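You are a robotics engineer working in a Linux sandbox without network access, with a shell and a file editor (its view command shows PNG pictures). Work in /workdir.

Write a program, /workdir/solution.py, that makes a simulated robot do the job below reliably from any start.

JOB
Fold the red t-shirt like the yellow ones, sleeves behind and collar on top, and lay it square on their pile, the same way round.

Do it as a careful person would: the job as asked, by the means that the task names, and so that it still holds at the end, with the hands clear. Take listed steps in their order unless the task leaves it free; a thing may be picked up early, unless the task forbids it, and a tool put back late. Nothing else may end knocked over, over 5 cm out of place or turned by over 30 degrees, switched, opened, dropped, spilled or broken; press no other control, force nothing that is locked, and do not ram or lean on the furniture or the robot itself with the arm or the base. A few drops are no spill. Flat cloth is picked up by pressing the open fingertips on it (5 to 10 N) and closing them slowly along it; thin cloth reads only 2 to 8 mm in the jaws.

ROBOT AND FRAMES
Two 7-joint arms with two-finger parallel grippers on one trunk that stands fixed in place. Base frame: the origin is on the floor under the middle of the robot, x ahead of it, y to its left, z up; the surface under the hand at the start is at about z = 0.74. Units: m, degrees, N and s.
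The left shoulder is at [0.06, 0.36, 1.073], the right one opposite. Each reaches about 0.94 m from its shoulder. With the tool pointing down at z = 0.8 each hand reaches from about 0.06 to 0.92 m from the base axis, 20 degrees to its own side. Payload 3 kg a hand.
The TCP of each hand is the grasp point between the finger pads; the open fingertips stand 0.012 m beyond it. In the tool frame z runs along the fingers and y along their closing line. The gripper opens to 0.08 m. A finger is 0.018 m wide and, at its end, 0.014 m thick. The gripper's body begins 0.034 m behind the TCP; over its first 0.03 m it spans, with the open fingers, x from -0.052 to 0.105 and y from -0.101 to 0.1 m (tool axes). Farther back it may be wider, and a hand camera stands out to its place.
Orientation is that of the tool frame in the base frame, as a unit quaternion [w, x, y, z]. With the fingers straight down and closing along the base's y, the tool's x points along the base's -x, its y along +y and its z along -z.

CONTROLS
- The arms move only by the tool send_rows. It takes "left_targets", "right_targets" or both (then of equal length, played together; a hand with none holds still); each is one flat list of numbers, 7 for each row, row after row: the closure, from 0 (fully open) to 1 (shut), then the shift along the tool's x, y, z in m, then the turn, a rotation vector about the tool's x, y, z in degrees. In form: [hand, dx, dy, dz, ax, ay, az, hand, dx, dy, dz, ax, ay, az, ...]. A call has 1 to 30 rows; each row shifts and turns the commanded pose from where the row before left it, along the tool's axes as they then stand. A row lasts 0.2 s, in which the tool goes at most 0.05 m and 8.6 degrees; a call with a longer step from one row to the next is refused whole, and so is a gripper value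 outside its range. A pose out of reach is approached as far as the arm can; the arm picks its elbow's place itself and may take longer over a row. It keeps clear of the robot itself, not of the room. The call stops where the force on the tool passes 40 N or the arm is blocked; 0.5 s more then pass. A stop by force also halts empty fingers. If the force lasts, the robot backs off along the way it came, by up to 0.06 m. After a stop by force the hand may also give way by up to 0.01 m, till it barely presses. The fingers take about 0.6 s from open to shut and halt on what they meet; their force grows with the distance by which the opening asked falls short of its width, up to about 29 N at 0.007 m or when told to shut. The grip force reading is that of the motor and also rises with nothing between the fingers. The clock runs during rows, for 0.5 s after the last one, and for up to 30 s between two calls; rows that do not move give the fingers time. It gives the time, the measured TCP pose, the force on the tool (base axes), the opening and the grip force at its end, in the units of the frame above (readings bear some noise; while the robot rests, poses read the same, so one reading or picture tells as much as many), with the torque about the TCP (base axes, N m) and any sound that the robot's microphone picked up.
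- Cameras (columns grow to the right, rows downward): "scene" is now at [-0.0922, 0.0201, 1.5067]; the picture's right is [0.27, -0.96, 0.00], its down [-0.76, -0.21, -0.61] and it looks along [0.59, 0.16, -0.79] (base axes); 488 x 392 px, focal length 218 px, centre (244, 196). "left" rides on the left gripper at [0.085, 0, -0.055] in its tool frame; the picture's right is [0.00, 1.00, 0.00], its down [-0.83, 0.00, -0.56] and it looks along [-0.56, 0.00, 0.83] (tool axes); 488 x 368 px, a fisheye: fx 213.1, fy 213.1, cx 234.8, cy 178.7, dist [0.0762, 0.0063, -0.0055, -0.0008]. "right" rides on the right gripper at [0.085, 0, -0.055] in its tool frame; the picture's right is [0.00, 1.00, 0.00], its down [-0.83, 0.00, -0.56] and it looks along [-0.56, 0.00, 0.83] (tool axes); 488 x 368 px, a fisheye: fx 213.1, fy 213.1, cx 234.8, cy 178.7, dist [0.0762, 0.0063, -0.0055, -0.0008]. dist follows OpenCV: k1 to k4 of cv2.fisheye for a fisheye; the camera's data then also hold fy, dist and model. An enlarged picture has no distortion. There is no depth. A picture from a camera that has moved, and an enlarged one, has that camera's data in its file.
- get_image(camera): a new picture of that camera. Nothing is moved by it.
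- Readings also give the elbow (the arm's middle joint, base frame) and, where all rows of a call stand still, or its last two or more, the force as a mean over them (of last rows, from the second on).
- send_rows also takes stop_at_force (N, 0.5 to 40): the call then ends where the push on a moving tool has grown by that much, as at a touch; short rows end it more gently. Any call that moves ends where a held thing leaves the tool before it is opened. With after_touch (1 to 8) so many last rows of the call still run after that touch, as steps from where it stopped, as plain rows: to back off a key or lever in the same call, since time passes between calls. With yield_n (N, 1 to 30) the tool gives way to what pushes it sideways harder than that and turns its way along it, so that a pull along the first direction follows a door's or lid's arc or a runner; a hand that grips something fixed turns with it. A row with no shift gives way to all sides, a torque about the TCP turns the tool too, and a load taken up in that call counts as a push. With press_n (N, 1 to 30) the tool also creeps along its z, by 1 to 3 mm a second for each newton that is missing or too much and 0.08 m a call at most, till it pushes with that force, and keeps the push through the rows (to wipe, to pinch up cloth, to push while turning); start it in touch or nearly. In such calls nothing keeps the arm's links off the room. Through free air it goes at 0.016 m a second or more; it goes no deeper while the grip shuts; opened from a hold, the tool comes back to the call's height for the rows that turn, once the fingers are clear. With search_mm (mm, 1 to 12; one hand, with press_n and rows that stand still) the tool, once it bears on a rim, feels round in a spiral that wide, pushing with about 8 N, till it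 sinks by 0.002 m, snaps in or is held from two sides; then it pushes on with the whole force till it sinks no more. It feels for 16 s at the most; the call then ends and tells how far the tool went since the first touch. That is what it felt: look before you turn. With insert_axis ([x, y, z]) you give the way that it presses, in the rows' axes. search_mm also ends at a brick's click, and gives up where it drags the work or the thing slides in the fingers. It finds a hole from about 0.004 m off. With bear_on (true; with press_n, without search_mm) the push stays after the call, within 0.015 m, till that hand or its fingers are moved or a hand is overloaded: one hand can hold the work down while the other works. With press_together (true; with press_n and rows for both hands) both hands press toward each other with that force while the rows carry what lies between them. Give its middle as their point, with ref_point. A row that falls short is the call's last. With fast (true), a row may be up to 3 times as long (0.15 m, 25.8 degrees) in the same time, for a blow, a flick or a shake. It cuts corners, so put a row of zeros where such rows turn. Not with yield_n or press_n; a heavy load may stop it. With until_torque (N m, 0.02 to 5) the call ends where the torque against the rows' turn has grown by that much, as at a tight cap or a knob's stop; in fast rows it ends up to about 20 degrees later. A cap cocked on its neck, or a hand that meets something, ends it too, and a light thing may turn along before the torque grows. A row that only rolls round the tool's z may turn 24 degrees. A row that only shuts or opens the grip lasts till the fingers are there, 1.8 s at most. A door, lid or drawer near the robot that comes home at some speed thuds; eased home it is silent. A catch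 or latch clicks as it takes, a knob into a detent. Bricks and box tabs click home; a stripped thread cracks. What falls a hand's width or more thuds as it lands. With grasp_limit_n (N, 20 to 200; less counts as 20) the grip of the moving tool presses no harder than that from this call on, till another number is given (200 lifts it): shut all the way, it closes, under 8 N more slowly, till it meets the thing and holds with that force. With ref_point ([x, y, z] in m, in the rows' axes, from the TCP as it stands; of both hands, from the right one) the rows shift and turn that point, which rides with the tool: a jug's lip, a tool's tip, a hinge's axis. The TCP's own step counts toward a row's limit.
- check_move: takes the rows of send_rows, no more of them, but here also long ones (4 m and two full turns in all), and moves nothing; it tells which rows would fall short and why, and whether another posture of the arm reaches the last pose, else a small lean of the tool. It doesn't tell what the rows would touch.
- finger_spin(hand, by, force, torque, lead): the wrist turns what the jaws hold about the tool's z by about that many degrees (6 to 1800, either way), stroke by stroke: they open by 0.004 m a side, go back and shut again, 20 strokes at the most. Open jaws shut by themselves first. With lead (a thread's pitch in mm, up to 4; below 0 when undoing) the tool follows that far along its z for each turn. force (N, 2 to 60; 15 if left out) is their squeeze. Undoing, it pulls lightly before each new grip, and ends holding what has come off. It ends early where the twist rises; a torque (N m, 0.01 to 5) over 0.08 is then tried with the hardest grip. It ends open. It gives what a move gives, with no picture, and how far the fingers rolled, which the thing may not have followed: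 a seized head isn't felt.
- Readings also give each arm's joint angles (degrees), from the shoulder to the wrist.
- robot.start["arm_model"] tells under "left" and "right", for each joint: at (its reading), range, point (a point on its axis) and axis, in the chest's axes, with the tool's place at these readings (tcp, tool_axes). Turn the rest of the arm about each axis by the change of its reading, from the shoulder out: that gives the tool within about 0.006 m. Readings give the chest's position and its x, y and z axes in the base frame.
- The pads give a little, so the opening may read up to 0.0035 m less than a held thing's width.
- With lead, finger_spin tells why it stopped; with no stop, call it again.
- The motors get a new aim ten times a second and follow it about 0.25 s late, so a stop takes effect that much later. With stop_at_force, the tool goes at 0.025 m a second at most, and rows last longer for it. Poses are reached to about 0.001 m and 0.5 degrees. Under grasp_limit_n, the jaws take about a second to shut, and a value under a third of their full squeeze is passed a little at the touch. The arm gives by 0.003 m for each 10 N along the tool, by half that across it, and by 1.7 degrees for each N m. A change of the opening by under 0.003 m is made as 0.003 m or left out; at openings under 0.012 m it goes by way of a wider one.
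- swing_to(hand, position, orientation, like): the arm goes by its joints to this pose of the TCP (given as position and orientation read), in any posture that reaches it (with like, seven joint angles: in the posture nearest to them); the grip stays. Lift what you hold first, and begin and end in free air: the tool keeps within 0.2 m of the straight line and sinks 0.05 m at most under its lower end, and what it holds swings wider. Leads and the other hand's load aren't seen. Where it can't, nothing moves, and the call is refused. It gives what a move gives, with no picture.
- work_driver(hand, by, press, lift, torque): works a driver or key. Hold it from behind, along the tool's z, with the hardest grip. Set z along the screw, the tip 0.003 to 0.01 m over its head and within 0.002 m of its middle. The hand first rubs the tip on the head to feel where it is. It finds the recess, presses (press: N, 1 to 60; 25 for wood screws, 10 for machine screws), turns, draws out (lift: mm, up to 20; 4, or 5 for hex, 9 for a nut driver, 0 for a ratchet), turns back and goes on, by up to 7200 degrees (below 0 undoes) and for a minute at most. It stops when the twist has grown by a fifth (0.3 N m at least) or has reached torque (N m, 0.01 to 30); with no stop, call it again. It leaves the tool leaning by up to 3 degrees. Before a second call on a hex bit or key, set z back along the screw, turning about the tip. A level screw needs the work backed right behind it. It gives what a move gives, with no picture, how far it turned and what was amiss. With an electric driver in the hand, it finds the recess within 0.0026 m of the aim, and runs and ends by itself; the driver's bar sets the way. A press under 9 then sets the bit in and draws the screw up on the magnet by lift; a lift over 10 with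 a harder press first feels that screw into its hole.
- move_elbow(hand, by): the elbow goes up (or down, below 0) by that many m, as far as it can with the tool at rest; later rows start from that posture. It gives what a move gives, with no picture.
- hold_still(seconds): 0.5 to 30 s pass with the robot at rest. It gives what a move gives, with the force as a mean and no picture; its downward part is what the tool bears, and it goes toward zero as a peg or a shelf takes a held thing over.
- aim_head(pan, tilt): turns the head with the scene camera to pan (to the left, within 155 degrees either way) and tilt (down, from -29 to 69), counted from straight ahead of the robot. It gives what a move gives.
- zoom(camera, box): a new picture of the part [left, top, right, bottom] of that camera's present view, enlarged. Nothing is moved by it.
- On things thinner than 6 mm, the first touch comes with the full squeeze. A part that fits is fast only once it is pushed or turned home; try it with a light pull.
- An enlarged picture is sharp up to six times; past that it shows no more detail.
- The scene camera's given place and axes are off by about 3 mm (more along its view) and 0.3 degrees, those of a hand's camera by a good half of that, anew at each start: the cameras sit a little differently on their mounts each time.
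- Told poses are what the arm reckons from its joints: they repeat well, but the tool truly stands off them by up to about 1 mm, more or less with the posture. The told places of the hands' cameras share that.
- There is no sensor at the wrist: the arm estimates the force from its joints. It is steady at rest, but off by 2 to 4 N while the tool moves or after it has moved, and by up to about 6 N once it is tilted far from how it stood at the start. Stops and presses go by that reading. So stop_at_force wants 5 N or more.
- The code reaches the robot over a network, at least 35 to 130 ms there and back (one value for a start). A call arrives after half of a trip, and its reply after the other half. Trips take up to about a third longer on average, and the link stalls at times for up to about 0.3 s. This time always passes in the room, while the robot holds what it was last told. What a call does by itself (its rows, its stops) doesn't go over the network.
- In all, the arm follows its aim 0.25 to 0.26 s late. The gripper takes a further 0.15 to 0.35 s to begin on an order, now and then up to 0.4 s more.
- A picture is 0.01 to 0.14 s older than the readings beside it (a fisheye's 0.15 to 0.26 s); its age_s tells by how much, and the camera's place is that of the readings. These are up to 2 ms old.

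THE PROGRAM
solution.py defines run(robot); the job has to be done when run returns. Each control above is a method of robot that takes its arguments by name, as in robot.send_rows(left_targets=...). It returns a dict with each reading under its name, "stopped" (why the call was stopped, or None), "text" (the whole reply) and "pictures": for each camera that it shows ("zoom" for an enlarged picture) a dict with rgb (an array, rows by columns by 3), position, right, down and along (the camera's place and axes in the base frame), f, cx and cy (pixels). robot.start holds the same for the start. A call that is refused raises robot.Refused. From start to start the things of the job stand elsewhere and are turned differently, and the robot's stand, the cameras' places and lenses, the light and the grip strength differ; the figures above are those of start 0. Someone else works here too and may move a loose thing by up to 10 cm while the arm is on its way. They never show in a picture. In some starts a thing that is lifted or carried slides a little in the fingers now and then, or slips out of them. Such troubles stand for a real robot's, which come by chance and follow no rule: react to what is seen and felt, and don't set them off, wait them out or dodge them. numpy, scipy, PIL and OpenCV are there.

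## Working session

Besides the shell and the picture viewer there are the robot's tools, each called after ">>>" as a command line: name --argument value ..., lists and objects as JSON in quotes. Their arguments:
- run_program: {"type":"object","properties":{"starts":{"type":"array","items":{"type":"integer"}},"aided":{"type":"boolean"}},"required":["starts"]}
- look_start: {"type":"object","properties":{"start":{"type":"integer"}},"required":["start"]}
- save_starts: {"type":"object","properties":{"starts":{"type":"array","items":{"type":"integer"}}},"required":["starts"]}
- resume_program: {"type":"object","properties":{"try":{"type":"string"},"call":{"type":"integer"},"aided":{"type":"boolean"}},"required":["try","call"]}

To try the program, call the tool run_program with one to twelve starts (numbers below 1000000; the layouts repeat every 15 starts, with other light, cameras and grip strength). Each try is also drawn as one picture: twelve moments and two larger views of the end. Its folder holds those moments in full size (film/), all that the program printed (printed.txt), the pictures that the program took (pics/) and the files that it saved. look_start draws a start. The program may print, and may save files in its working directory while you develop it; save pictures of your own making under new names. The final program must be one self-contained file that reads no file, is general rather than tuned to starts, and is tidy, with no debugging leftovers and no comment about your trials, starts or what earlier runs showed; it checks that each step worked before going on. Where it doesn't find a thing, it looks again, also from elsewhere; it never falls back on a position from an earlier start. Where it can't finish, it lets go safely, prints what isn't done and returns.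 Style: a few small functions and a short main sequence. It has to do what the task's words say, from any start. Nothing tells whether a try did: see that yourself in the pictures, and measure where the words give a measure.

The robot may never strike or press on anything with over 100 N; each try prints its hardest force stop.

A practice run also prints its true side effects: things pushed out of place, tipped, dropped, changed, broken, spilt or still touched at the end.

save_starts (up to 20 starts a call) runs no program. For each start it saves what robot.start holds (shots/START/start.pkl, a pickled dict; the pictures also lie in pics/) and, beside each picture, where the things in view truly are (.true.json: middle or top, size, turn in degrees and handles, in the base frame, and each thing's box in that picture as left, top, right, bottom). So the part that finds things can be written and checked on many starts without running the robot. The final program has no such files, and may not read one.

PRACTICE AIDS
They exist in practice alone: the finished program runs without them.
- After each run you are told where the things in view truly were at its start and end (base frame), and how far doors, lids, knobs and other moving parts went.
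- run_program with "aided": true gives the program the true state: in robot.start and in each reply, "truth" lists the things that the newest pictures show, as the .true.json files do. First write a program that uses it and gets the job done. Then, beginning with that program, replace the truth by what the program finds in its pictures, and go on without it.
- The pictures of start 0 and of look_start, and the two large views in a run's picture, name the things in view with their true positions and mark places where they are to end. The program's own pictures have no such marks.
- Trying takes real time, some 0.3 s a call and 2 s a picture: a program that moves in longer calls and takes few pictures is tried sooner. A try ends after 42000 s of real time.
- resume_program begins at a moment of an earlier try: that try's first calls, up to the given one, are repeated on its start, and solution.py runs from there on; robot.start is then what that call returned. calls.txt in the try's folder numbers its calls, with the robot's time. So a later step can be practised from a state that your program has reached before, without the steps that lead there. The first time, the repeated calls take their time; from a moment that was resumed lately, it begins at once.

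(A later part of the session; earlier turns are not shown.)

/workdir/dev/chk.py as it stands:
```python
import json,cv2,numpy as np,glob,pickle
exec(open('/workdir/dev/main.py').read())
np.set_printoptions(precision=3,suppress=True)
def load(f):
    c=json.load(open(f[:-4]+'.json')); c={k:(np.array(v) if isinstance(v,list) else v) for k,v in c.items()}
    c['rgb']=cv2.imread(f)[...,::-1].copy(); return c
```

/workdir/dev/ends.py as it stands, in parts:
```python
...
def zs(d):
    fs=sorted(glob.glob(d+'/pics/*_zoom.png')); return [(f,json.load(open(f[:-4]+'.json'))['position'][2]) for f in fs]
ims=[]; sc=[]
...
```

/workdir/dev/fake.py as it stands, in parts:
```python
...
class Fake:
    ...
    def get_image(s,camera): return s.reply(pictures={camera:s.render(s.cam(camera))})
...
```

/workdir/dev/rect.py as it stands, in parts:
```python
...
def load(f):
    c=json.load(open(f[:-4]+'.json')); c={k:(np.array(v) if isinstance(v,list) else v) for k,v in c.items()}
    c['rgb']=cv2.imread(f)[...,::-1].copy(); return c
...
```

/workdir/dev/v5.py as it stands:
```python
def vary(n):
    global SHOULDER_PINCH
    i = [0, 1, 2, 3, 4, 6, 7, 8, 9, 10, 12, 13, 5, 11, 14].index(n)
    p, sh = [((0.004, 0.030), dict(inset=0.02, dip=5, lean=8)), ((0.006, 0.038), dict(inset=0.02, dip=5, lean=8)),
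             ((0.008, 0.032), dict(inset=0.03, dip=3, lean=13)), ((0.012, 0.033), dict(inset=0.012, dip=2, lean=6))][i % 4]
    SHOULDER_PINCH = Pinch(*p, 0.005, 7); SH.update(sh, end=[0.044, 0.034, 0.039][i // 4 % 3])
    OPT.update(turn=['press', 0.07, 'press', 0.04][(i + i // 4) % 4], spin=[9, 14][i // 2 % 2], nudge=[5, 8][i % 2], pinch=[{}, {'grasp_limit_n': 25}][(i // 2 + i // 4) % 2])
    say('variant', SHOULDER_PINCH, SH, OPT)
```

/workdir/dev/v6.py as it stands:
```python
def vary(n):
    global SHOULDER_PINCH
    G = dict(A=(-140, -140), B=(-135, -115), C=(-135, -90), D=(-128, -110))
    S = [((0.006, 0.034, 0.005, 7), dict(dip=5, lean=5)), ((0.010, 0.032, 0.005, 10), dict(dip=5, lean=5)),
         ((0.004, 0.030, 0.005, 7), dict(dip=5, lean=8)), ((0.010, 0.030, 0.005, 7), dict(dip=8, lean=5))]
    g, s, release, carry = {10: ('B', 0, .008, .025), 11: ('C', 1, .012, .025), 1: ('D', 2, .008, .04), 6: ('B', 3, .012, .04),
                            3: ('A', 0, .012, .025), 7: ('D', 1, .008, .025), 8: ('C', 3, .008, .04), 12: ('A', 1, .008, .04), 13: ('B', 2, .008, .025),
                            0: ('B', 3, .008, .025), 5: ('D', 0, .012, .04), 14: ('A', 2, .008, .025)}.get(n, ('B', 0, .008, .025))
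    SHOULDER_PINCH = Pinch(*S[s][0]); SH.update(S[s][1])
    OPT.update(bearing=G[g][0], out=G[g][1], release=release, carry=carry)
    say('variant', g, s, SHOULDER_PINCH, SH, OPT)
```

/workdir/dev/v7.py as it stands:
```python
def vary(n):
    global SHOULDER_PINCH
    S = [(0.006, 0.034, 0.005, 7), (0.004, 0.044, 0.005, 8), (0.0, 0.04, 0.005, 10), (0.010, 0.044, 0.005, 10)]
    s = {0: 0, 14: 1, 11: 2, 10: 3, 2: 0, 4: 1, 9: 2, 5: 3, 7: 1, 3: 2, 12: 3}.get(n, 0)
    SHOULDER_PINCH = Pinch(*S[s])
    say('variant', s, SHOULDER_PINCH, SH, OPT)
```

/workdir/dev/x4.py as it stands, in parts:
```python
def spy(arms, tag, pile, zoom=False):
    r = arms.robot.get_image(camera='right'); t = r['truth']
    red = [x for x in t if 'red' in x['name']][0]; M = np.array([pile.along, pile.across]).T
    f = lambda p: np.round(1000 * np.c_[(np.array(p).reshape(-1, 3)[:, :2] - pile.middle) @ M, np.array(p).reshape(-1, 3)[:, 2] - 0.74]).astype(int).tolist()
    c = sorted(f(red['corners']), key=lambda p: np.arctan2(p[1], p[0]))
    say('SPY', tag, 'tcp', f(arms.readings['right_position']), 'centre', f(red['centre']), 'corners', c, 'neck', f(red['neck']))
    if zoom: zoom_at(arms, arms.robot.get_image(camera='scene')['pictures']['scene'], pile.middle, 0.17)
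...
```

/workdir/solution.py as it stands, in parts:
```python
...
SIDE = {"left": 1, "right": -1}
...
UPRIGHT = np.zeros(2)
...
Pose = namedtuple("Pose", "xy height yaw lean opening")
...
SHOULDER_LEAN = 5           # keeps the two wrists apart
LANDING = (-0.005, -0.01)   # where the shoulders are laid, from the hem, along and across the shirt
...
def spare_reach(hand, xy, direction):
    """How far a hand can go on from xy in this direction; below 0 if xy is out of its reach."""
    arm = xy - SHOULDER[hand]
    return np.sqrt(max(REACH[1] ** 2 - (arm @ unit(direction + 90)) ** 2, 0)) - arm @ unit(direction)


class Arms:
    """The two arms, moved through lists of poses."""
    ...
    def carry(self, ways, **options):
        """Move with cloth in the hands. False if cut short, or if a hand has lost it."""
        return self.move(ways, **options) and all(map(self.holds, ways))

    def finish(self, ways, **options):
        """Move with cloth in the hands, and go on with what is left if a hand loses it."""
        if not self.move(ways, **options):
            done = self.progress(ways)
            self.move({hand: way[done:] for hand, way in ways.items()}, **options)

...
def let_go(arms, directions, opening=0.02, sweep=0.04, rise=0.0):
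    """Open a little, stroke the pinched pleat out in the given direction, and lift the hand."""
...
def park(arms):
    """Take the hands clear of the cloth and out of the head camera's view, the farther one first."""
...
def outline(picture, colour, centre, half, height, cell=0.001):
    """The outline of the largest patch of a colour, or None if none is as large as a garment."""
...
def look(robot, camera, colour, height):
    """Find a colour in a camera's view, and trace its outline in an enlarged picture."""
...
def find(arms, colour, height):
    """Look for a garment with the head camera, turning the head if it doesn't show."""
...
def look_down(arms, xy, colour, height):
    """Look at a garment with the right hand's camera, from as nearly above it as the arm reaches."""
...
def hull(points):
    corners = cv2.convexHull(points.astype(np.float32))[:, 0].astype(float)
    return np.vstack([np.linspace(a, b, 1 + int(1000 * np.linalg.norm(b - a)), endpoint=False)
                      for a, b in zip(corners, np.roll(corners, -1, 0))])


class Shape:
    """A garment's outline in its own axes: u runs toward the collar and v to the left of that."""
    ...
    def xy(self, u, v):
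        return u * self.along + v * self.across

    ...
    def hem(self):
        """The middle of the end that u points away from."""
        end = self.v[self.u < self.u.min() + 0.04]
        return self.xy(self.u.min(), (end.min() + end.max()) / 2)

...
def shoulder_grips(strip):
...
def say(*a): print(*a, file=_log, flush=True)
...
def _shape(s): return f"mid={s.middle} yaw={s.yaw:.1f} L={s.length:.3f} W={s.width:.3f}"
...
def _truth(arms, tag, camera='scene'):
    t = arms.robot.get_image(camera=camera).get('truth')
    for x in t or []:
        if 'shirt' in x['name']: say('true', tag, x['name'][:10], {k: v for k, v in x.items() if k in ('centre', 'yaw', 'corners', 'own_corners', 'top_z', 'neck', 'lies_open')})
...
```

View /tmp/u.png

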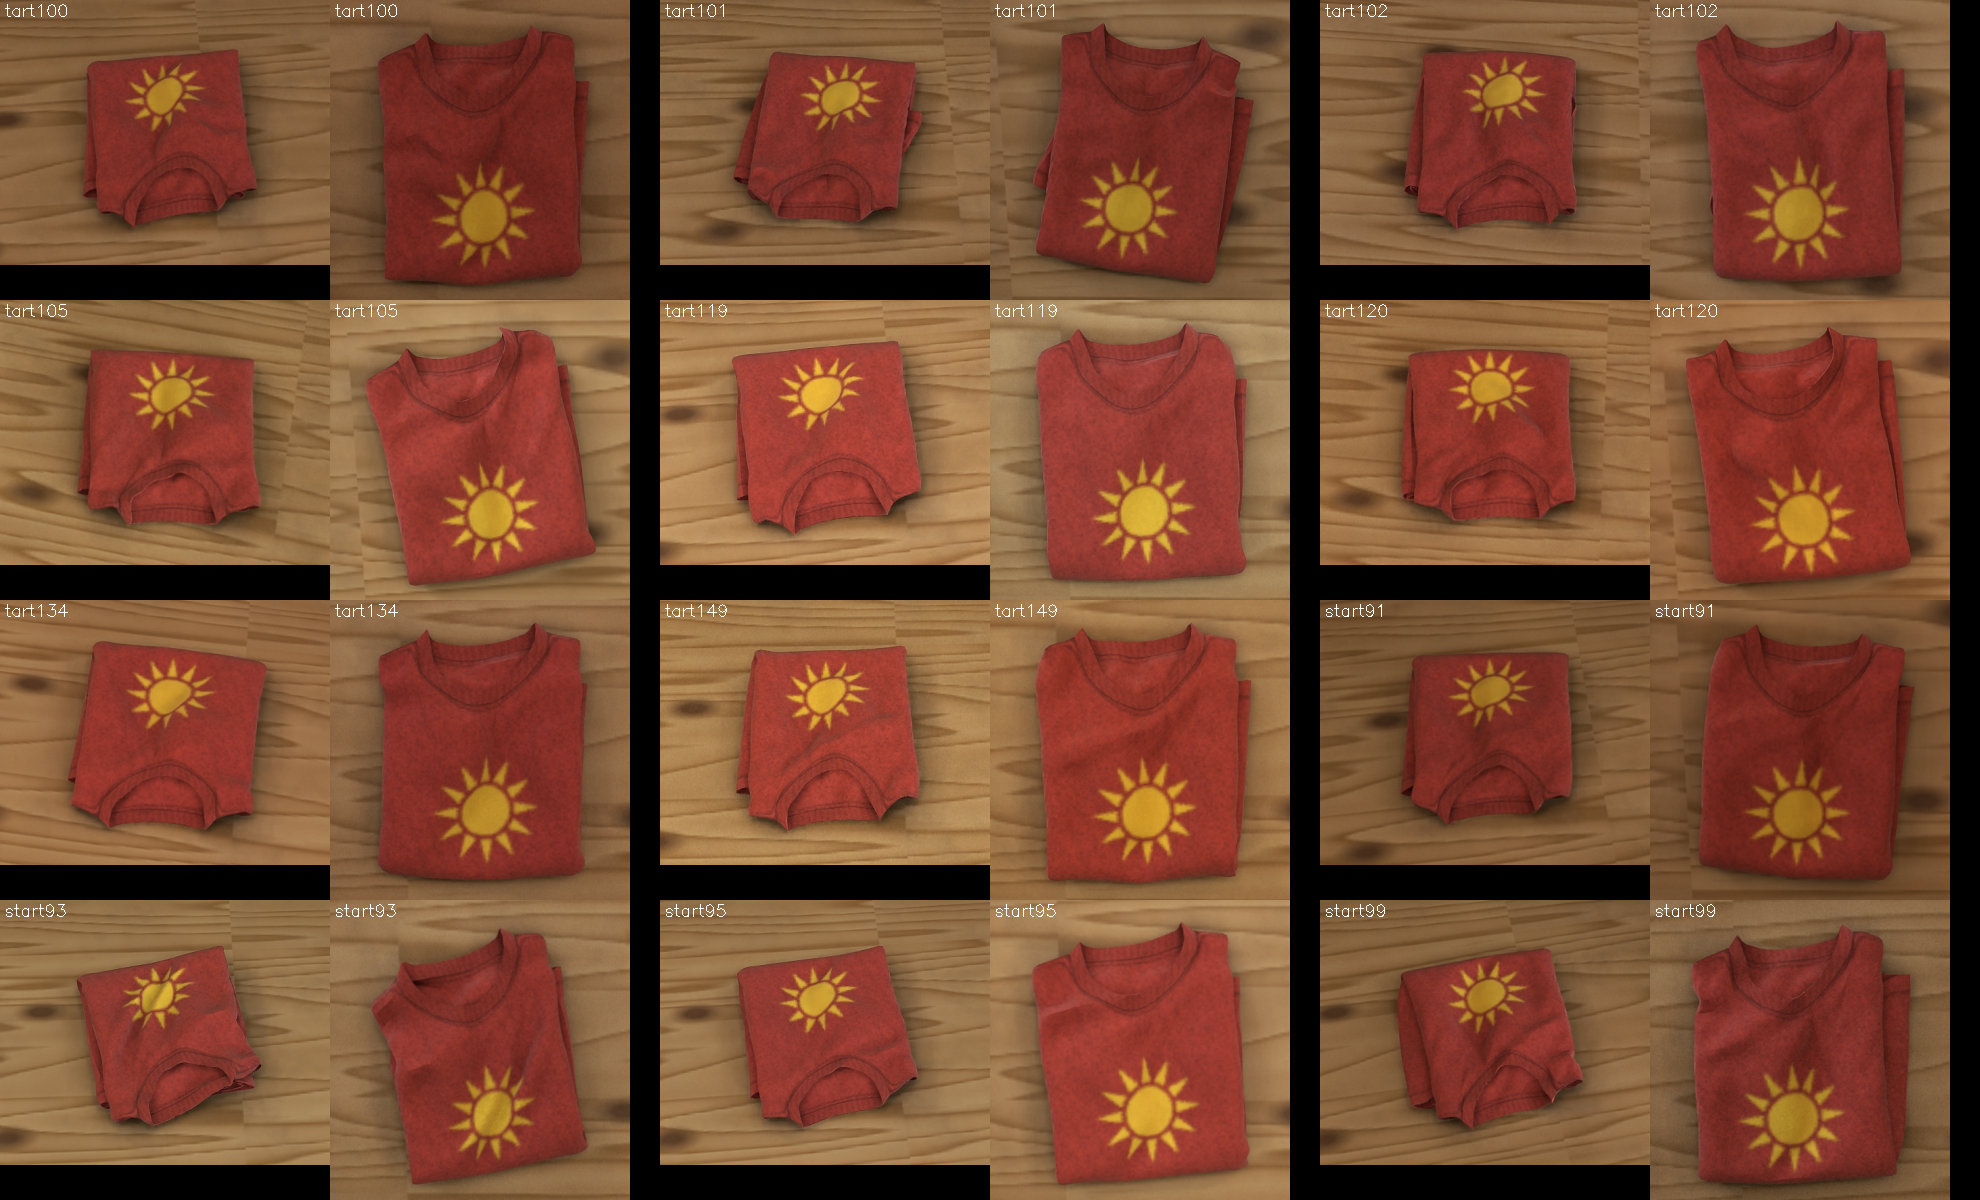

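```bash
cd /workdir; cat > /tmp/h.py <<'E'
import sys,glob,json,cv2,numpy as np
ims=[]
for d in sorted(glob.glob(f'/workdir/runs/{sys.argv[1]}*')):
    fs=sorted(glob.glob(d+'/pics/*_zoom.png')); Z=[(f,json.load(open(f[:-4]+'.json'))['position'][2]) for f in fs]
    S=[f for f,z in Z if z>1.4]
    for f in S[-4:-2]:
        im=cv2.imread(f); h,w=im.shape[:2]; im=im[:,w//2-int(h*.41):w//2+int(h*.41)]; im=cv2.resize(im,(330,400),interpolation=cv2.INTER_AREA); im=np.clip(im*1.3,0,255).astype(np.uint8); cv2.putText(im,d[-7:],(4,16),0,0.55,(255,255,255),1); ims.append(im)
cv2.imwrite('/tmp/u.png',np.vstack([np.hstack(ims[i:i+6]) for i in range(0,len(ims),6)]))
E
python3 /tmp/h.py 023; cat dev/x0.py; cat dev/x4.py; cat runs/023_start101/calls.txt | sed -n 44,68p | cut -c1-120
```

```text
# ---- experiment harness
def peek(arms, tag, zoom=True):
    r = arms.robot.get_image(camera='scene')
    t = r.get('truth') or []
    ys = sorted([x for x in t if 'yellow' in x['name']], key=lambda x: -x['centre'][2])
    red = [x for x in t if 'red' in x['name']]
    say('PEEK', tag, 'tcp', np.round(arms.readings['right_position'], 3), 'Y', [(y['centre'], y['yaw'] + 90) for y in ys], 'R', [(x['centre'], x['top_z']) for x in red])
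    if zoom: zoom_at(arms, r['pictures']['scene'], arms.focus, 0.2)
def zoom_at(arms, pic, xy, half):
    px = project(pic, xy + half * np.array([[1, 1], [1, -1], [-1, 1], [-1, -1]]), 0.05)
    box = *np.maximum(px.min(0), 0), *np.minimum(px.max(0), pic['rgb'].shape[1::-1])
    arms.robot.zoom(camera='scene', box=[int(v) for v in box])
def judge(arms, pile, height):
    pts = look_down(arms, pile.middle, 'red', height + 0.008)
    t = arms.robot.get_image(camera='right')['truth']
    ys = sorted([x for x in t if 'yellow' in x['name']], key=lambda x: -x['centre'][2]); red = [x for x in t if 'red' in x['name']][0]
    for y in ys[:1]:
        M = np.array([unit(y['yaw'] + 90), unit(y['yaw'] + 180)]).T
        f = lambda p: np.round(1000 * np.c_[(np.array(p).reshape(-1, 3)[:, :2] - y['centre'][:2]) @ M, np.array(p).reshape(-1, 3)[:, 2] - 0.782]).astype(int).tolist()
        say('JUDGE centre', f(red['centre']), 'corners', f(red['corners']), 'neck', f(red['neck']), 'own', f(red['own_corners']), 'top', red['top_z'], {k: v for k, v in red.items() if k not in ('centre', 'corners', 'neck', 'own_corners', 'top_z', 'name')})
        q = 1000 * (pts - y['centre'][:2]) @ M
        say('EXTENT u', q[:, 0].min().round(), q[:, 0].max().round(), 'v', q[:, 1].min().round(), q[:, 1].max().round(), '(pile +-114, +-94)', 'yellow moved', np.round(1000 * (np.array(y['centre'][:2]) - pile.middle)), 'red yaw', round(Shape(hull(pts), pile.yaw).yaw - y['yaw'] - 90, 1))
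def tow(arms, bundle, pile, height):
    there, landing = corner_grip(pile)
    lean = easy_lean("right", np.array([landing, landing + 0.045 * unit(there.out)]), there.yaw) @ unit(there.yaw)
    grip, held = corner_grip(bundle, lean)
    holds = pinch(arms, bundle, {"right": grip}, BUNDLE_PINCH, view=0.12)
    start, lever = arms.pose("right"), holds["right"] - bundle.middle
    way, track, left = [], cart_track(bundle, pile, heading(lever)), []
    for share, (middle, turn) in zip(np.linspace(0, 1, len(track)), track):
        xy = middle + turned(lever, turn) + (1 - share) * (start.xy - holds["right"])
        left.append(np.linalg.norm(track[-1][0] - middle))
        over_pile = np.interp(left[-1], *OPT['profile'])
        rise = min(0.012 + 0.7 * np.linalg.norm(xy - start.xy), height + over_pile)
        tilt = (1 - share) * start.lean + share * lean * unit(grip.yaw)
        way.append(Pose(xy, start.height + rise, start.yaw + turn, turned(tilt, turn), 0))
    cuts = [0] + [int(np.argmin(abs(np.array(left) - d))) + 1 for d in OPT.get('peeks', [])] + [len(way)]
    for a, b in zip(cuts, cuts[1:]):
        arms.move({"right": way[a:b]}, step=OPT.get('step', 0.025)); peek(arms, round(left[b - 1], 3))
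    let_go(arms, {"right": there.out}, 0.03, 0.045)
def spy(arms, tag, pile, zoom=False):
    r = arms.robot.get_image(camera='right'); t = r['truth']
    red = [x for x in t if 'red' in x['name']][0]; M = np.array([pile.along, pile.across]).T
    f = lambda p: np.round(1000 * np.c_[(np.array(p).reshape(-1, 3)[:, :2] - pile.middle) @ M, np.array(p).reshape(-1, 3)[:, 2] - 0.74]).astype(int).tolist()
    c = sorted(f(red['corners']), key=lambda p: np.arctan2(p[1], p[0]))
    say('SPY', tag, 'tcp', f(arms.readings['right_position']), 'centre', f(red['centre']), 'corners', c, 'neck', f(red['neck']))
    if zoom: zoom_at(arms, arms.robot.get_image(camera='scene')['pictures']['scene'], pile.middle, 0.17)
def tow(arms, bundle, pile, height):
    there, landing = corner_grip(pile)
    lean = easy_lean("right", np.array([landing, landing + 0.045 * unit(there.out)]), there.yaw) @ unit(there.yaw)
    grip = corner_grip(bundle, lean)[0]
    spy(arms, 'before', bundle)
    holds = pinch(arms, bundle, {"right": grip}, BUNDLE_PINCH, view=0.12)
    spy(arms, 'pinched', bundle, True)
    start, lever = arms.pose("right"), holds["right"] - bundle.middle
    way, track = [], cart_track(bundle, pile, heading(lever))
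    for share, (middle, turn) in zip(np.linspace(0, 1, len(track)), track):
        xy = middle + turned(lever + share * VAR['over'] * unit(heading(lever)), turn) + (1 - share) * (start.xy - holds["right"])
        over_pile = np.interp(np.linalg.norm(track[-1][0] - middle), [0, 0.03, 0.08], [0.029, 0.069, 0.109])
        gone = np.linalg.norm(xy - start.xy)
        level = min(start.height + min(0.02 + gone, 0.045 + 0.45 * gone), height + over_pile)
        tilt = (1 - share) * start.lean + share * lean * unit(grip.yaw)
        way.append(Pose(xy, level, start.yaw + turn, turned(tilt, turn), 0))
    arms.carry({"right": way}, step=0.03); spy(arms, 'towed', pile, True)
    here = arms.pose('right')._replace(opening=VAR['opening'])
    arms.move({'right': [here, here]}); spy(arms, 'opened', pile)
    for k in (0.5, 1):
        arms.move({'right': [here._replace(xy=here.xy + (k - d) * VAR['sweep'] * unit(there.out), height=here.height + np.interp(k - d, *VAR['rise'])) for d in (0.25, 0)]}); spy(arms, f'stroke {k}', pile, True)
    arms.move({'right': [arms.pose('right')._replace(height=here.height + 0.045)]}); spy(arms, 'risen', pile, True)
def run(robot):
    arms = Arms(robot); height = 0.04; say('VAR', VAR); globals()['AXLE'] = VAR['axle']
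    bundle = Shape(hull(look(robot, 'right', 'red', 0.012)), 24)
    pile = see_pile(arms, np.array([0.564, -0.438]), height)
    tow(arms, bundle, pile, height)
    judge(arms, pile, height); zoom_at(arms, robot.get_image(camera='scene')['pictures']['scene'], pile.middle, 0.14)
44 72.8 s send_rows
45 72.8 s zoom
46 72.9 s zoom
47 76.5 s send_rows
48 76.5 s get_image
49 76.6 s zoom
50 79.6 s send_rows
51 86.5 s send_rows
52 90.5 s send_rows
53 94.0 s send_rows
54 94.0 s get_image
55 94.1 s zoom
56 96.5 s send_rows
57 96.5 s get_image
58 96.6 s zoom
59 96.7 s get_image
60 100.2 s send_rows
61 100.3 s get_image
62 100.3 s zoom
63 106.3 s send_rows
64 113.0 s send_rows
65 116.7 s send_rows
66 117.7 s send_rows
67 119.8 s send_rows
68 119.9 s get_image
```

View /tmp/u.png

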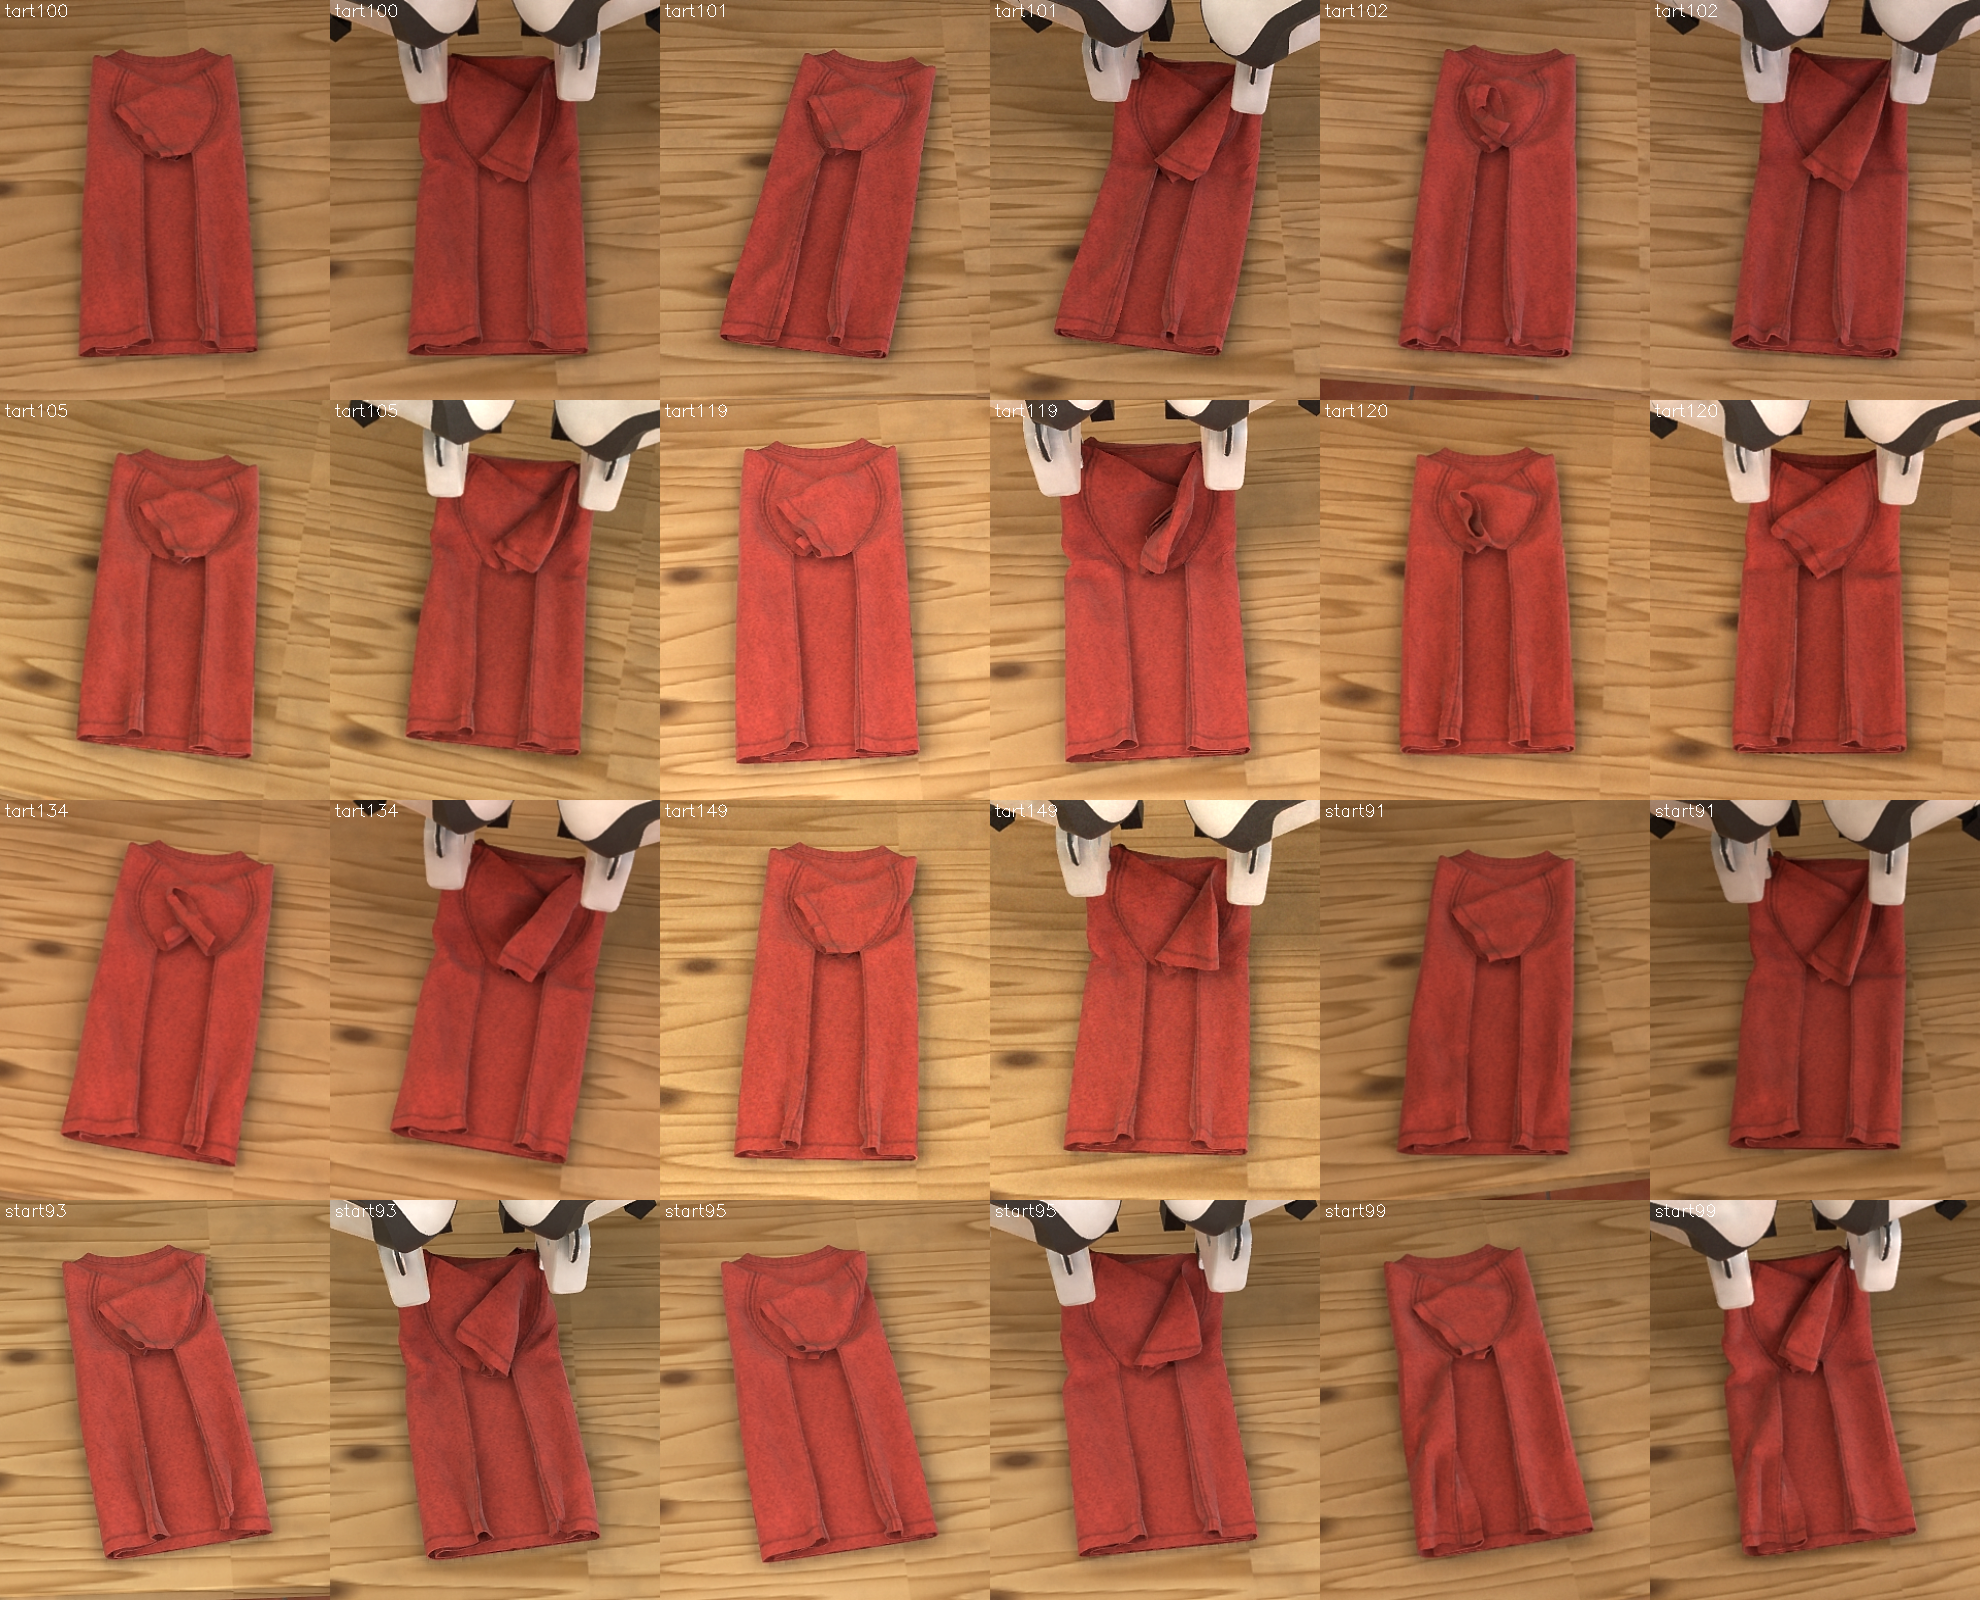

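```bash
cd /workdir; cat > /tmp/o.py <<'E'
import sys,glob,ast,re,numpy as np
for d in sorted(sum([glob.glob(f'/workdir/runs/{a}*') for a in sys.argv[1:]],[])):
    L=open(d+'/log.txt').read().splitlines()
    try:
        s=[l for l in L if l.startswith('strip mid')][0]; yaw=float(re.search(r'yaw=(\S+)',s).group(1)); mid=np.array([float(v) for v in re.search(r'mid=\[(.*?)\]',s).group(1).split()])
        M=np.array([[np.cos(np.radians(yaw)),np.sin(np.radians(yaw))],[-np.sin(np.radians(yaw)),np.cos(np.radians(yaw))]]).T
        o=[]
        for tag in ('strip','folded'):
            t=[ast.literal_eval(l[l.index('{'):]) for l in L if l.startswith(f'true {tag} small')][0]
            p=np.array(t['own_corners']); o.append(np.c_[(p[:,:2]-mid)@M,p[:,2]-.74][2:])
        print(d[-11:],*[np.round(1000*x).astype(int).tolist() for x in o])
    except Exception as e: print(d,e)
E
python3 /tmp/o.py 023
cat > dev/x5.py <<'E'
def run(robot):
    arms = Arms(robot); strip = Shape(np.array(POINTS), ABOUT); say('VAR', VAR)
    grips = shoulder_grips(strip)
    arms.aim = {hand: Pose(None, None, grips[hand].yaw, UPRIGHT, 0) for hand in SIDE}
    holds = {hand: arms.pose(hand).xy - SHIFTS[hand] for hand in SIDE}
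    spare = min(spare_reach(hand, grip.edge, strip.yaw) for hand, grip in grips.items())
    draw = np.clip(min(0.4 - strip.hem()[0], spare + 0.095), 0, 0.15) * strip.along
    between = (grips["left"].edge + grips["right"].edge) / 2
    lifted = {hand: arms.pose(hand)._replace(height=0.028) for hand in SIDE}
    starts = {hand: pose._replace(xy=pose.xy + draw) for hand, pose in lifted.items()}
    offsets = {hand: pose.xy - between + strip.xy(*LANDING) + 2 * (between - holds[hand]) @ strip.along * strip.along
               for hand, pose in lifted.items()}
    def arcs(hem):
        ways = {}
        for hand, start in starts.items():
            chord = hem + offsets[hand] - start.xy
            ways[hand] = [Pose(start.xy + chord * (1 - np.cos(t)) / 2 + np.interp(t / np.pi, *VAR.get('bow', ([0, 1], [0, 0]))) * strip.across,
                               start.height + (0.04 - start.height) * t / np.pi + VAR.get('arc', 0.36) * np.linalg.norm(chord) * np.sin(t) + SIDE[hand] * np.interp(t / np.pi, *VAR.get('roll', ([0, 1], [0, 0]))),
                               start.yaw, SHOULDER_LEAN * SIDE[hand] * strip.across - 14 * max(np.cos(t), 0) * strip.along, 0)
                          for t in np.linspace(0, np.pi, 19)]
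        return ways
    ways = arcs(strip.hem() + draw)
    arms.carry({hand: [lifted[hand]] + way[:7] for hand, way in ways.items()}, step=0.035)
    ways = arcs(Shape(look(robot, "scene", "red", 0.003), strip.yaw).hem())
    cuts = [7] + VAR.get('cuts', []) + [19]
    for a, b in zip(cuts, cuts[1:]):
        arms.finish({hand: way[a:b] for hand, way in ways.items()}, step=0.035)
        robot.get_image(camera='right'); robot.get_image(camera='left')
    let_go(arms, dict.fromkeys(SIDE, strip.yaw + 180), sweep=0.06)
    park(arms)
    s = Shape(find(arms, "red", 0.005), strip.yaw); say('bundle', _shape(s), _shape(Shape(hull(look_down(arms, s.middle, 'red', 0.012)), s.yaw))); _truth(arms, 'folded', 'right')
E
cat > dev/mk5.py <<'E'
import sys,re
exec(open('/workdir/dev/chk.py').read())
d='/workdir/runs/'+sys.argv[1]; L=open(d+'/log.txt').read().splitlines()
S=[f for f in sorted(glob.glob(d+'/pics/*_zoom.png')) if json.load(open(f[:-4]+'.json'))['position'][2]>1.4]
i=[k for k,l in enumerate(L) if l.startswith('strip mid')][0]; s=L[i]; yaw=float(re.search(r'yaw=(\S+)',s).group(1)); mid=np.array([float(v) for v in re.search(r'mid=\[(.*?)\]',s).group(1).split()])
pts=outline(load(S[-4]),'red',mid,0.28,0.003); sh=[[float(v) for v in re.search(r'\[(.*)\]',l).group(1).split()] for l in L[i:] if l.startswith('shift')][:2]
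t=[re.search(r'\[(\S+)',l).group(1) for l in L[i:] if 'press]' in l][0]
print('call',[l for l in open(d+'/calls.txt') if f' {t} s send_rows' in l],Shape(pts,yaw).middle,mid)
open('/workdir/solution.py','w').write(''.join(open('/workdir/dev/'+f+'.py').read() for f in ('main','log','x5'))+f"POINTS={np.round(pts,4).tolist()}\nABOUT={yaw}\nSHIFTS=dict(left=np.array({sh[0]}),right=np.array({sh[1]}))\nVAR={sys.argv[2]}\n")
E
python3 dev/mk5.py 023_start101 'dict(cuts=[9,11,13,15])'; python3 -m py_compile solution.py
```

```text
23_start100 [[118, -63, 7], [111, 48, 18]] [[-51, -58, 22], [-23, -69, 10]]
23_start101 [[129, -36, 18], [124, 51, 17]] [[-46, -37, 20], [10, -104, 10]]
23_start102 [[122, -37, 18], [119, 25, 32]] [[-166, -39, 22], [-94, -88, 11]]
23_start105 [[119, -46, 11], [121, 49, 17]] [[-73, -45, 27], [-63, -56, 9]]
23_start119 [[130, -34, 13], [113, 39, 19]] [[-50, -46, 22], [-43, -22, 5]]
23_start120 [[129, -38, 15], [122, 35, 28]] [[-95, -45, 15], [-86, 43, 14]]
23_start134 [[129, -22, 15], [119, 34, 23]] [[-61, -33, 23], [-54, -9, 5]]
23_start149 [[121, -59, 12], [126, 42, 16]] [[-33, -65, 21], [-40, -52, 9]]
023_start91 [[124, -62, 7], [121, 50, 16]] [[8, -69, 21], [36, -60, 9]]
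023_start93 [[131, -37, 15], [122, 42, 18]] [[-30, -26, 28], [-41, -21, 14]]
023_start95 [[118, -53, 10], [122, 45, 19]] [[-49, -42, 23], [-41, -30, 9]]
023_start99 [[115, -59, 8], [122, 56, 17]] [[-76, -62, 21], [-55, -53, 9]]
call ['44 72.8 s send_rows\n'] [0.494 0.043] [0.494 0.043]
```

```bash
cd /workdir; python3 /tmp/o.py 018 019 020 021 | awk '{print $1,$(NF-2),$(NF-1),$NF}' | paste - - - -
```

```text
018_start61 [23, -32, 14]]	018_start65 [-5, -34, 10]]	018_start66 [-59, -84, 12]]	018_start67 [-53, -25, 8]]
018_start68 [21, -39, 9]]	018_start69 [-53, 22, 11]]	018_start71 [-37, 21, 8]]	018_start72 [-70, -93, 11]]
018_start73 [2, -37, 9]]	018_start74 [-5, 37, 14]]	018_start75 [-49, -86, 18]]	018_start89 [-55, 19, 5]]
/workdir/runs/019_start89 out of range	/workdir/runs/020_start89 out of range	/workdir/runs/021_start89 out of range	
```

>>> resume_program --try "023_start101" --call 44 --aided true

```text
start 101: the program ran to its end; ended at 99 s after 27 calls; force stops 0; side effects: none; picture: runs/024_start101/film.png
truly, at the start (base frame, m): small red t-shirt middle [0.506, 0.029, 0.742], its own corners (two of the hem, then the upper outer ends) [[0.253, -0.102, 0.742], [0.301, 0.228, 0.742], [0.657, 0.262, 0.743], [0.583, -0.237, 0.743]], the middle of its top edge [0.707, -0.001, 0.742], 100% lying open; folded yellow t-shirt middle [0.439, -0.442, 0.771], turned -121.0 degrees; folded yellow t-shirt middle [0.447, -0.44, 0.75], turned -124.0 degrees
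truly, at the end (base frame, m): small red t-shirt middle [0.491, 0.037, 0.753], its own corners (two of the hem, then the upper outer ends) [[0.405, 0.037, 0.754], [0.411, 0.096, 0.749], [0.447, 0.014, 0.761], [0.489, -0.059, 0.751]], the middle of its top edge [0.374, 0.051, 0.745], 28% lying open
truly, parts that move: small spray bottle trigger turns from 0 (shut) to 20 (open) degrees: -0 at the start, -0 to -0 on the way, -0 at the end
```

```bash
cd /workdir; ls runs/024_start101/pics | grep png | tr '\n' ' '; cat > /tmp/k.py <<'E'
import sys,glob,cv2,numpy as np
d=glob.glob(f'/workdir/runs/{sys.argv[1]}*')[0]
rows=[]
for cam in ('right','left'):
    fs=[f for f in sorted(glob.glob(d+f'/pics/*_{cam}.png')) if '000_' not in f][:5]
    rows.append(np.hstack([np.clip(cv2.imread(f)[:300,50:430]*1.5,0,255).astype(np.uint8) for f in fs]))
cv2.imwrite('/tmp/u.png',np.vstack(rows))
E
python3 /tmp/k.py 024
```

```text
057_scene.png 058_zoom.png 060_right.png 061_left.png 063_right.png 064_left.png 066_right.png 067_left.png 069_right.png 070_left.png 073_right.png 074_left.png 080_scene.png 081_zoom.png 083_right.png 084_zoom.png 085_right.png 
```

View /tmp/u.png

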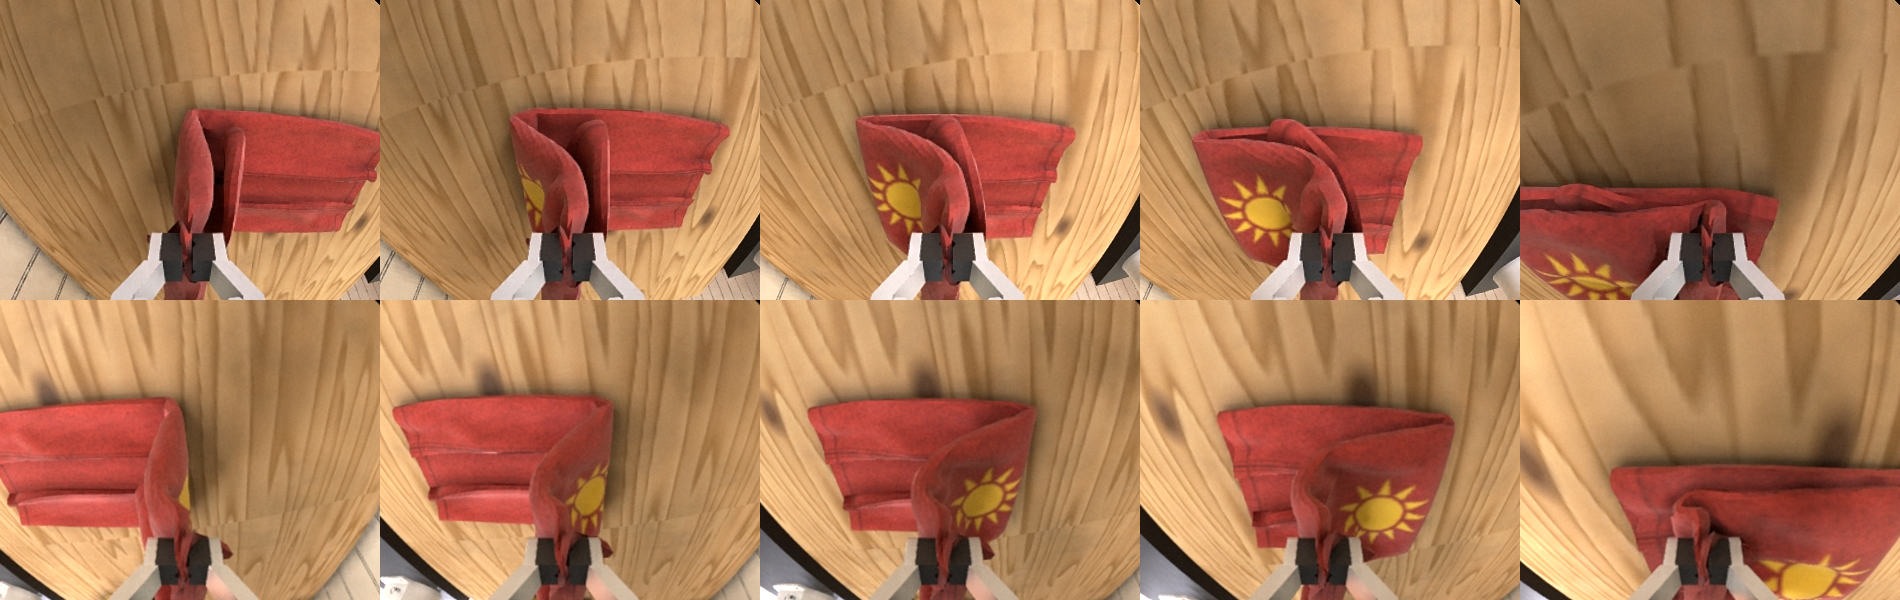

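```bash
cd /workdir; python3 dev/mk5.py 023_start101 'dict(bow=([0,.33,.55,.75,1],[0,0,.03,.03,0]))'
```

```text
call ['44 72.8 s send_rows\n'] [0.494 0.043] [0.494 0.043]
```

>>> resume_program --try "023_start101" --call 44 --aided true

```text
start 101: the program ran to its end; ended at 96 s after 15 calls; force stops 0; side effects: none; picture: runs/025_start101/film.png
truly, at the start (base frame, m): small red t-shirt middle [0.506, 0.029, 0.742], its own corners (two of the hem, then the upper outer ends) [[0.253, -0.102, 0.742], [0.301, 0.228, 0.742], [0.657, 0.262, 0.743], [0.583, -0.237, 0.743]], the middle of its top edge [0.707, -0.001, 0.742], 100% lying open; folded yellow t-shirt middle [0.439, -0.442, 0.771], turned -121.0 degrees; folded yellow t-shirt middle [0.447, -0.44, 0.75], turned -124.0 degrees
truly, at the end (base frame, m): small red t-shirt middle [0.489, 0.043, 0.753], its own corners (two of the hem, then the upper outer ends) [[0.403, 0.022, 0.756], [0.409, 0.094, 0.749], [0.448, 0.021, 0.764], [0.492, -0.026, 0.749]], the middle of its top edge [0.373, 0.049, 0.748], 27% lying open
```

```bash
cd /workdir; python3 dev/mk5.py 023_start101 'dict(arc=0.26)'
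```

```text
call ['44 72.8 s send_rows\n'] [0.494 0.043] [0.494 0.043]
```

>>> resume_program --try "023_start101" --call 44 --aided true

```text
start 101: the program ran to its end; ended at 97 s after 15 calls; force stops 0; side effects: none; picture: runs/026_start101/film.png
truly, at the start (base frame, m): small red t-shirt middle [0.506, 0.029, 0.742], its own corners (two of the hem, then the upper outer ends) [[0.253, -0.102, 0.742], [0.301, 0.228, 0.742], [0.657, 0.262, 0.743], [0.583, -0.237, 0.743]], the middle of its top edge [0.707, -0.001, 0.742], 100% lying open; folded yellow t-shirt middle [0.439, -0.442, 0.771], turned -121.0 degrees; folded yellow t-shirt middle [0.447, -0.44, 0.75], turned -124.0 degrees
truly, at the end (base frame, m): small red t-shirt middle [0.494, 0.04, 0.752], its own corners (two of the hem, then the upper outer ends) [[0.403, 0.039, 0.755], [0.41, 0.098, 0.749], [0.453, 0.005, 0.755], [0.47, 0.098, 0.749]], the middle of its top edge [0.382, 0.053, 0.745], 27% lying open
```

```bash
cd /workdir; cat > /tmp/m.py <<'E'
import sys,glob,json,cv2,numpy as np
ims=[]
for a in sys.argv[1:]:
  for d in sorted(glob.glob(f'/workdir/runs/{a}*')):
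    print(d[-12:],[l.strip() for l in open(d+'/log.txt') if l.startswith('bundle')])
    for f in sorted(glob.glob(d+'/pics/*_zoom.png'))[-2:]:
        im=cv2.imread(f); kk=min(330/im.shape[1],300/im.shape[0]); im=cv2.resize(im,None,fx=kk,fy=kk,interpolation=cv2.INTER_AREA); c=np.zeros((300,330,3),np.uint8); c[:im.shape[0],:im.shape[1]]=np.clip(im*1.3,0,255); cv2.putText(c,d[-12:],(4,16),0,0.55,(255,255,255),1); ims.append(c)
while len(ims)%6: ims.append(ims[0]*0)
cv2.imwrite('/tmp/u.png',np.vstack([np.hstack(ims[i:i+6]) for i in range(0,len(ims),6)]))
E
python3 /tmp/m.py 024 025 026; grep -n "0.36\|arc\|lift" dev/main_008.py dev/main_014.py dev/v5.py dev/v6.py dev/v7.py | cut -c1-200 | head -30
```

```text
024_start101 ['bundle mid=[0.4897 0.0451] yaw=-6.5 L=0.233 W=0.199 mid=[0.4771 0.0436] yaw=-8.7 L=0.235 W=0.198']
025_start101 ['bundle mid=[0.4872 0.0515] yaw=-6.2 L=0.233 W=0.187 mid=[0.474  0.0504] yaw=-6.4 L=0.233 W=0.188']
026_start101 ['bundle mid=[0.4942 0.0501] yaw=-9.8 L=0.226 W=0.188 mid=[0.4842 0.0474] yaw=-9.6 L=0.225 W=0.191']
dev/main_008.py:14:SHOULDER = {"left": np.array([0.06, 0.36]), "right": np.array([0.06, -0.36])}
dev/main_008.py:45:    return np.degrees(np.arctan2(vector[1], vector[0]))
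dev/main_008.py:98:        lean = np.degrees(np.arccos(min(up[2], 1))) * unit(heading(up))
dev/main_008.py:171:        angle = np.arctan2(radius, z)
dev/main_008.py:542:    direction = wrap(bundle.yaw + 180 - np.degrees(np.arctan2(bundle.width, bundle.length)))
dev/main_014.py:15:SHOULDER = {"left": np.array([0.06, 0.36]), "right": np.array([0.06, -0.36])}
dev/main_014.py:17:REACH = (0.36, 0.76)  # easy distances of an upright hand from its shoulder, seen from above
dev/main_014.py:46:    return np.degrees(np.arctan2(vector[1], vector[0]))
dev/main_014.py:105:        lean = np.degrees(np.arccos(min(up[2], 1))) * unit(heading(up))
dev/main_014.py:176:        angle = np.arctan2(radius, z)
dev/main_014.py:470:def arcs_to_hem(starts, offsets, hem, strip):
dev/main_014.py:471:    """For each hand, the arc from its start to its place by the hem."""
dev/main_014.py:476:                           start.height + (SH["end"] - start.height) * t / np.pi + 0.36 * np.linalg.norm(chord) * np.sin(t),
dev/main_014.py:495:    lifted = {hand: arms.pose(hand)._replace(height=0.028) for hand in SIDE}
dev/main_014.py:496:    starts = {hand: pose._replace(xy=pose.xy + draw) for hand, pose in lifted.items()}
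dev/main_014.py:498:               for hand, pose in lifted.items()}
dev/main_014.py:499:    ways = arcs_to_hem(starts, offsets, strip.hem() + draw, strip)
dev/main_014.py:500:    if arms.move({hand: [lifted[hand]] + way[:7] for hand, way in ways.items()}, step=0.035):
dev/main_014.py:505:            ways = arcs_to_hem(starts, offsets, hem, strip)
```

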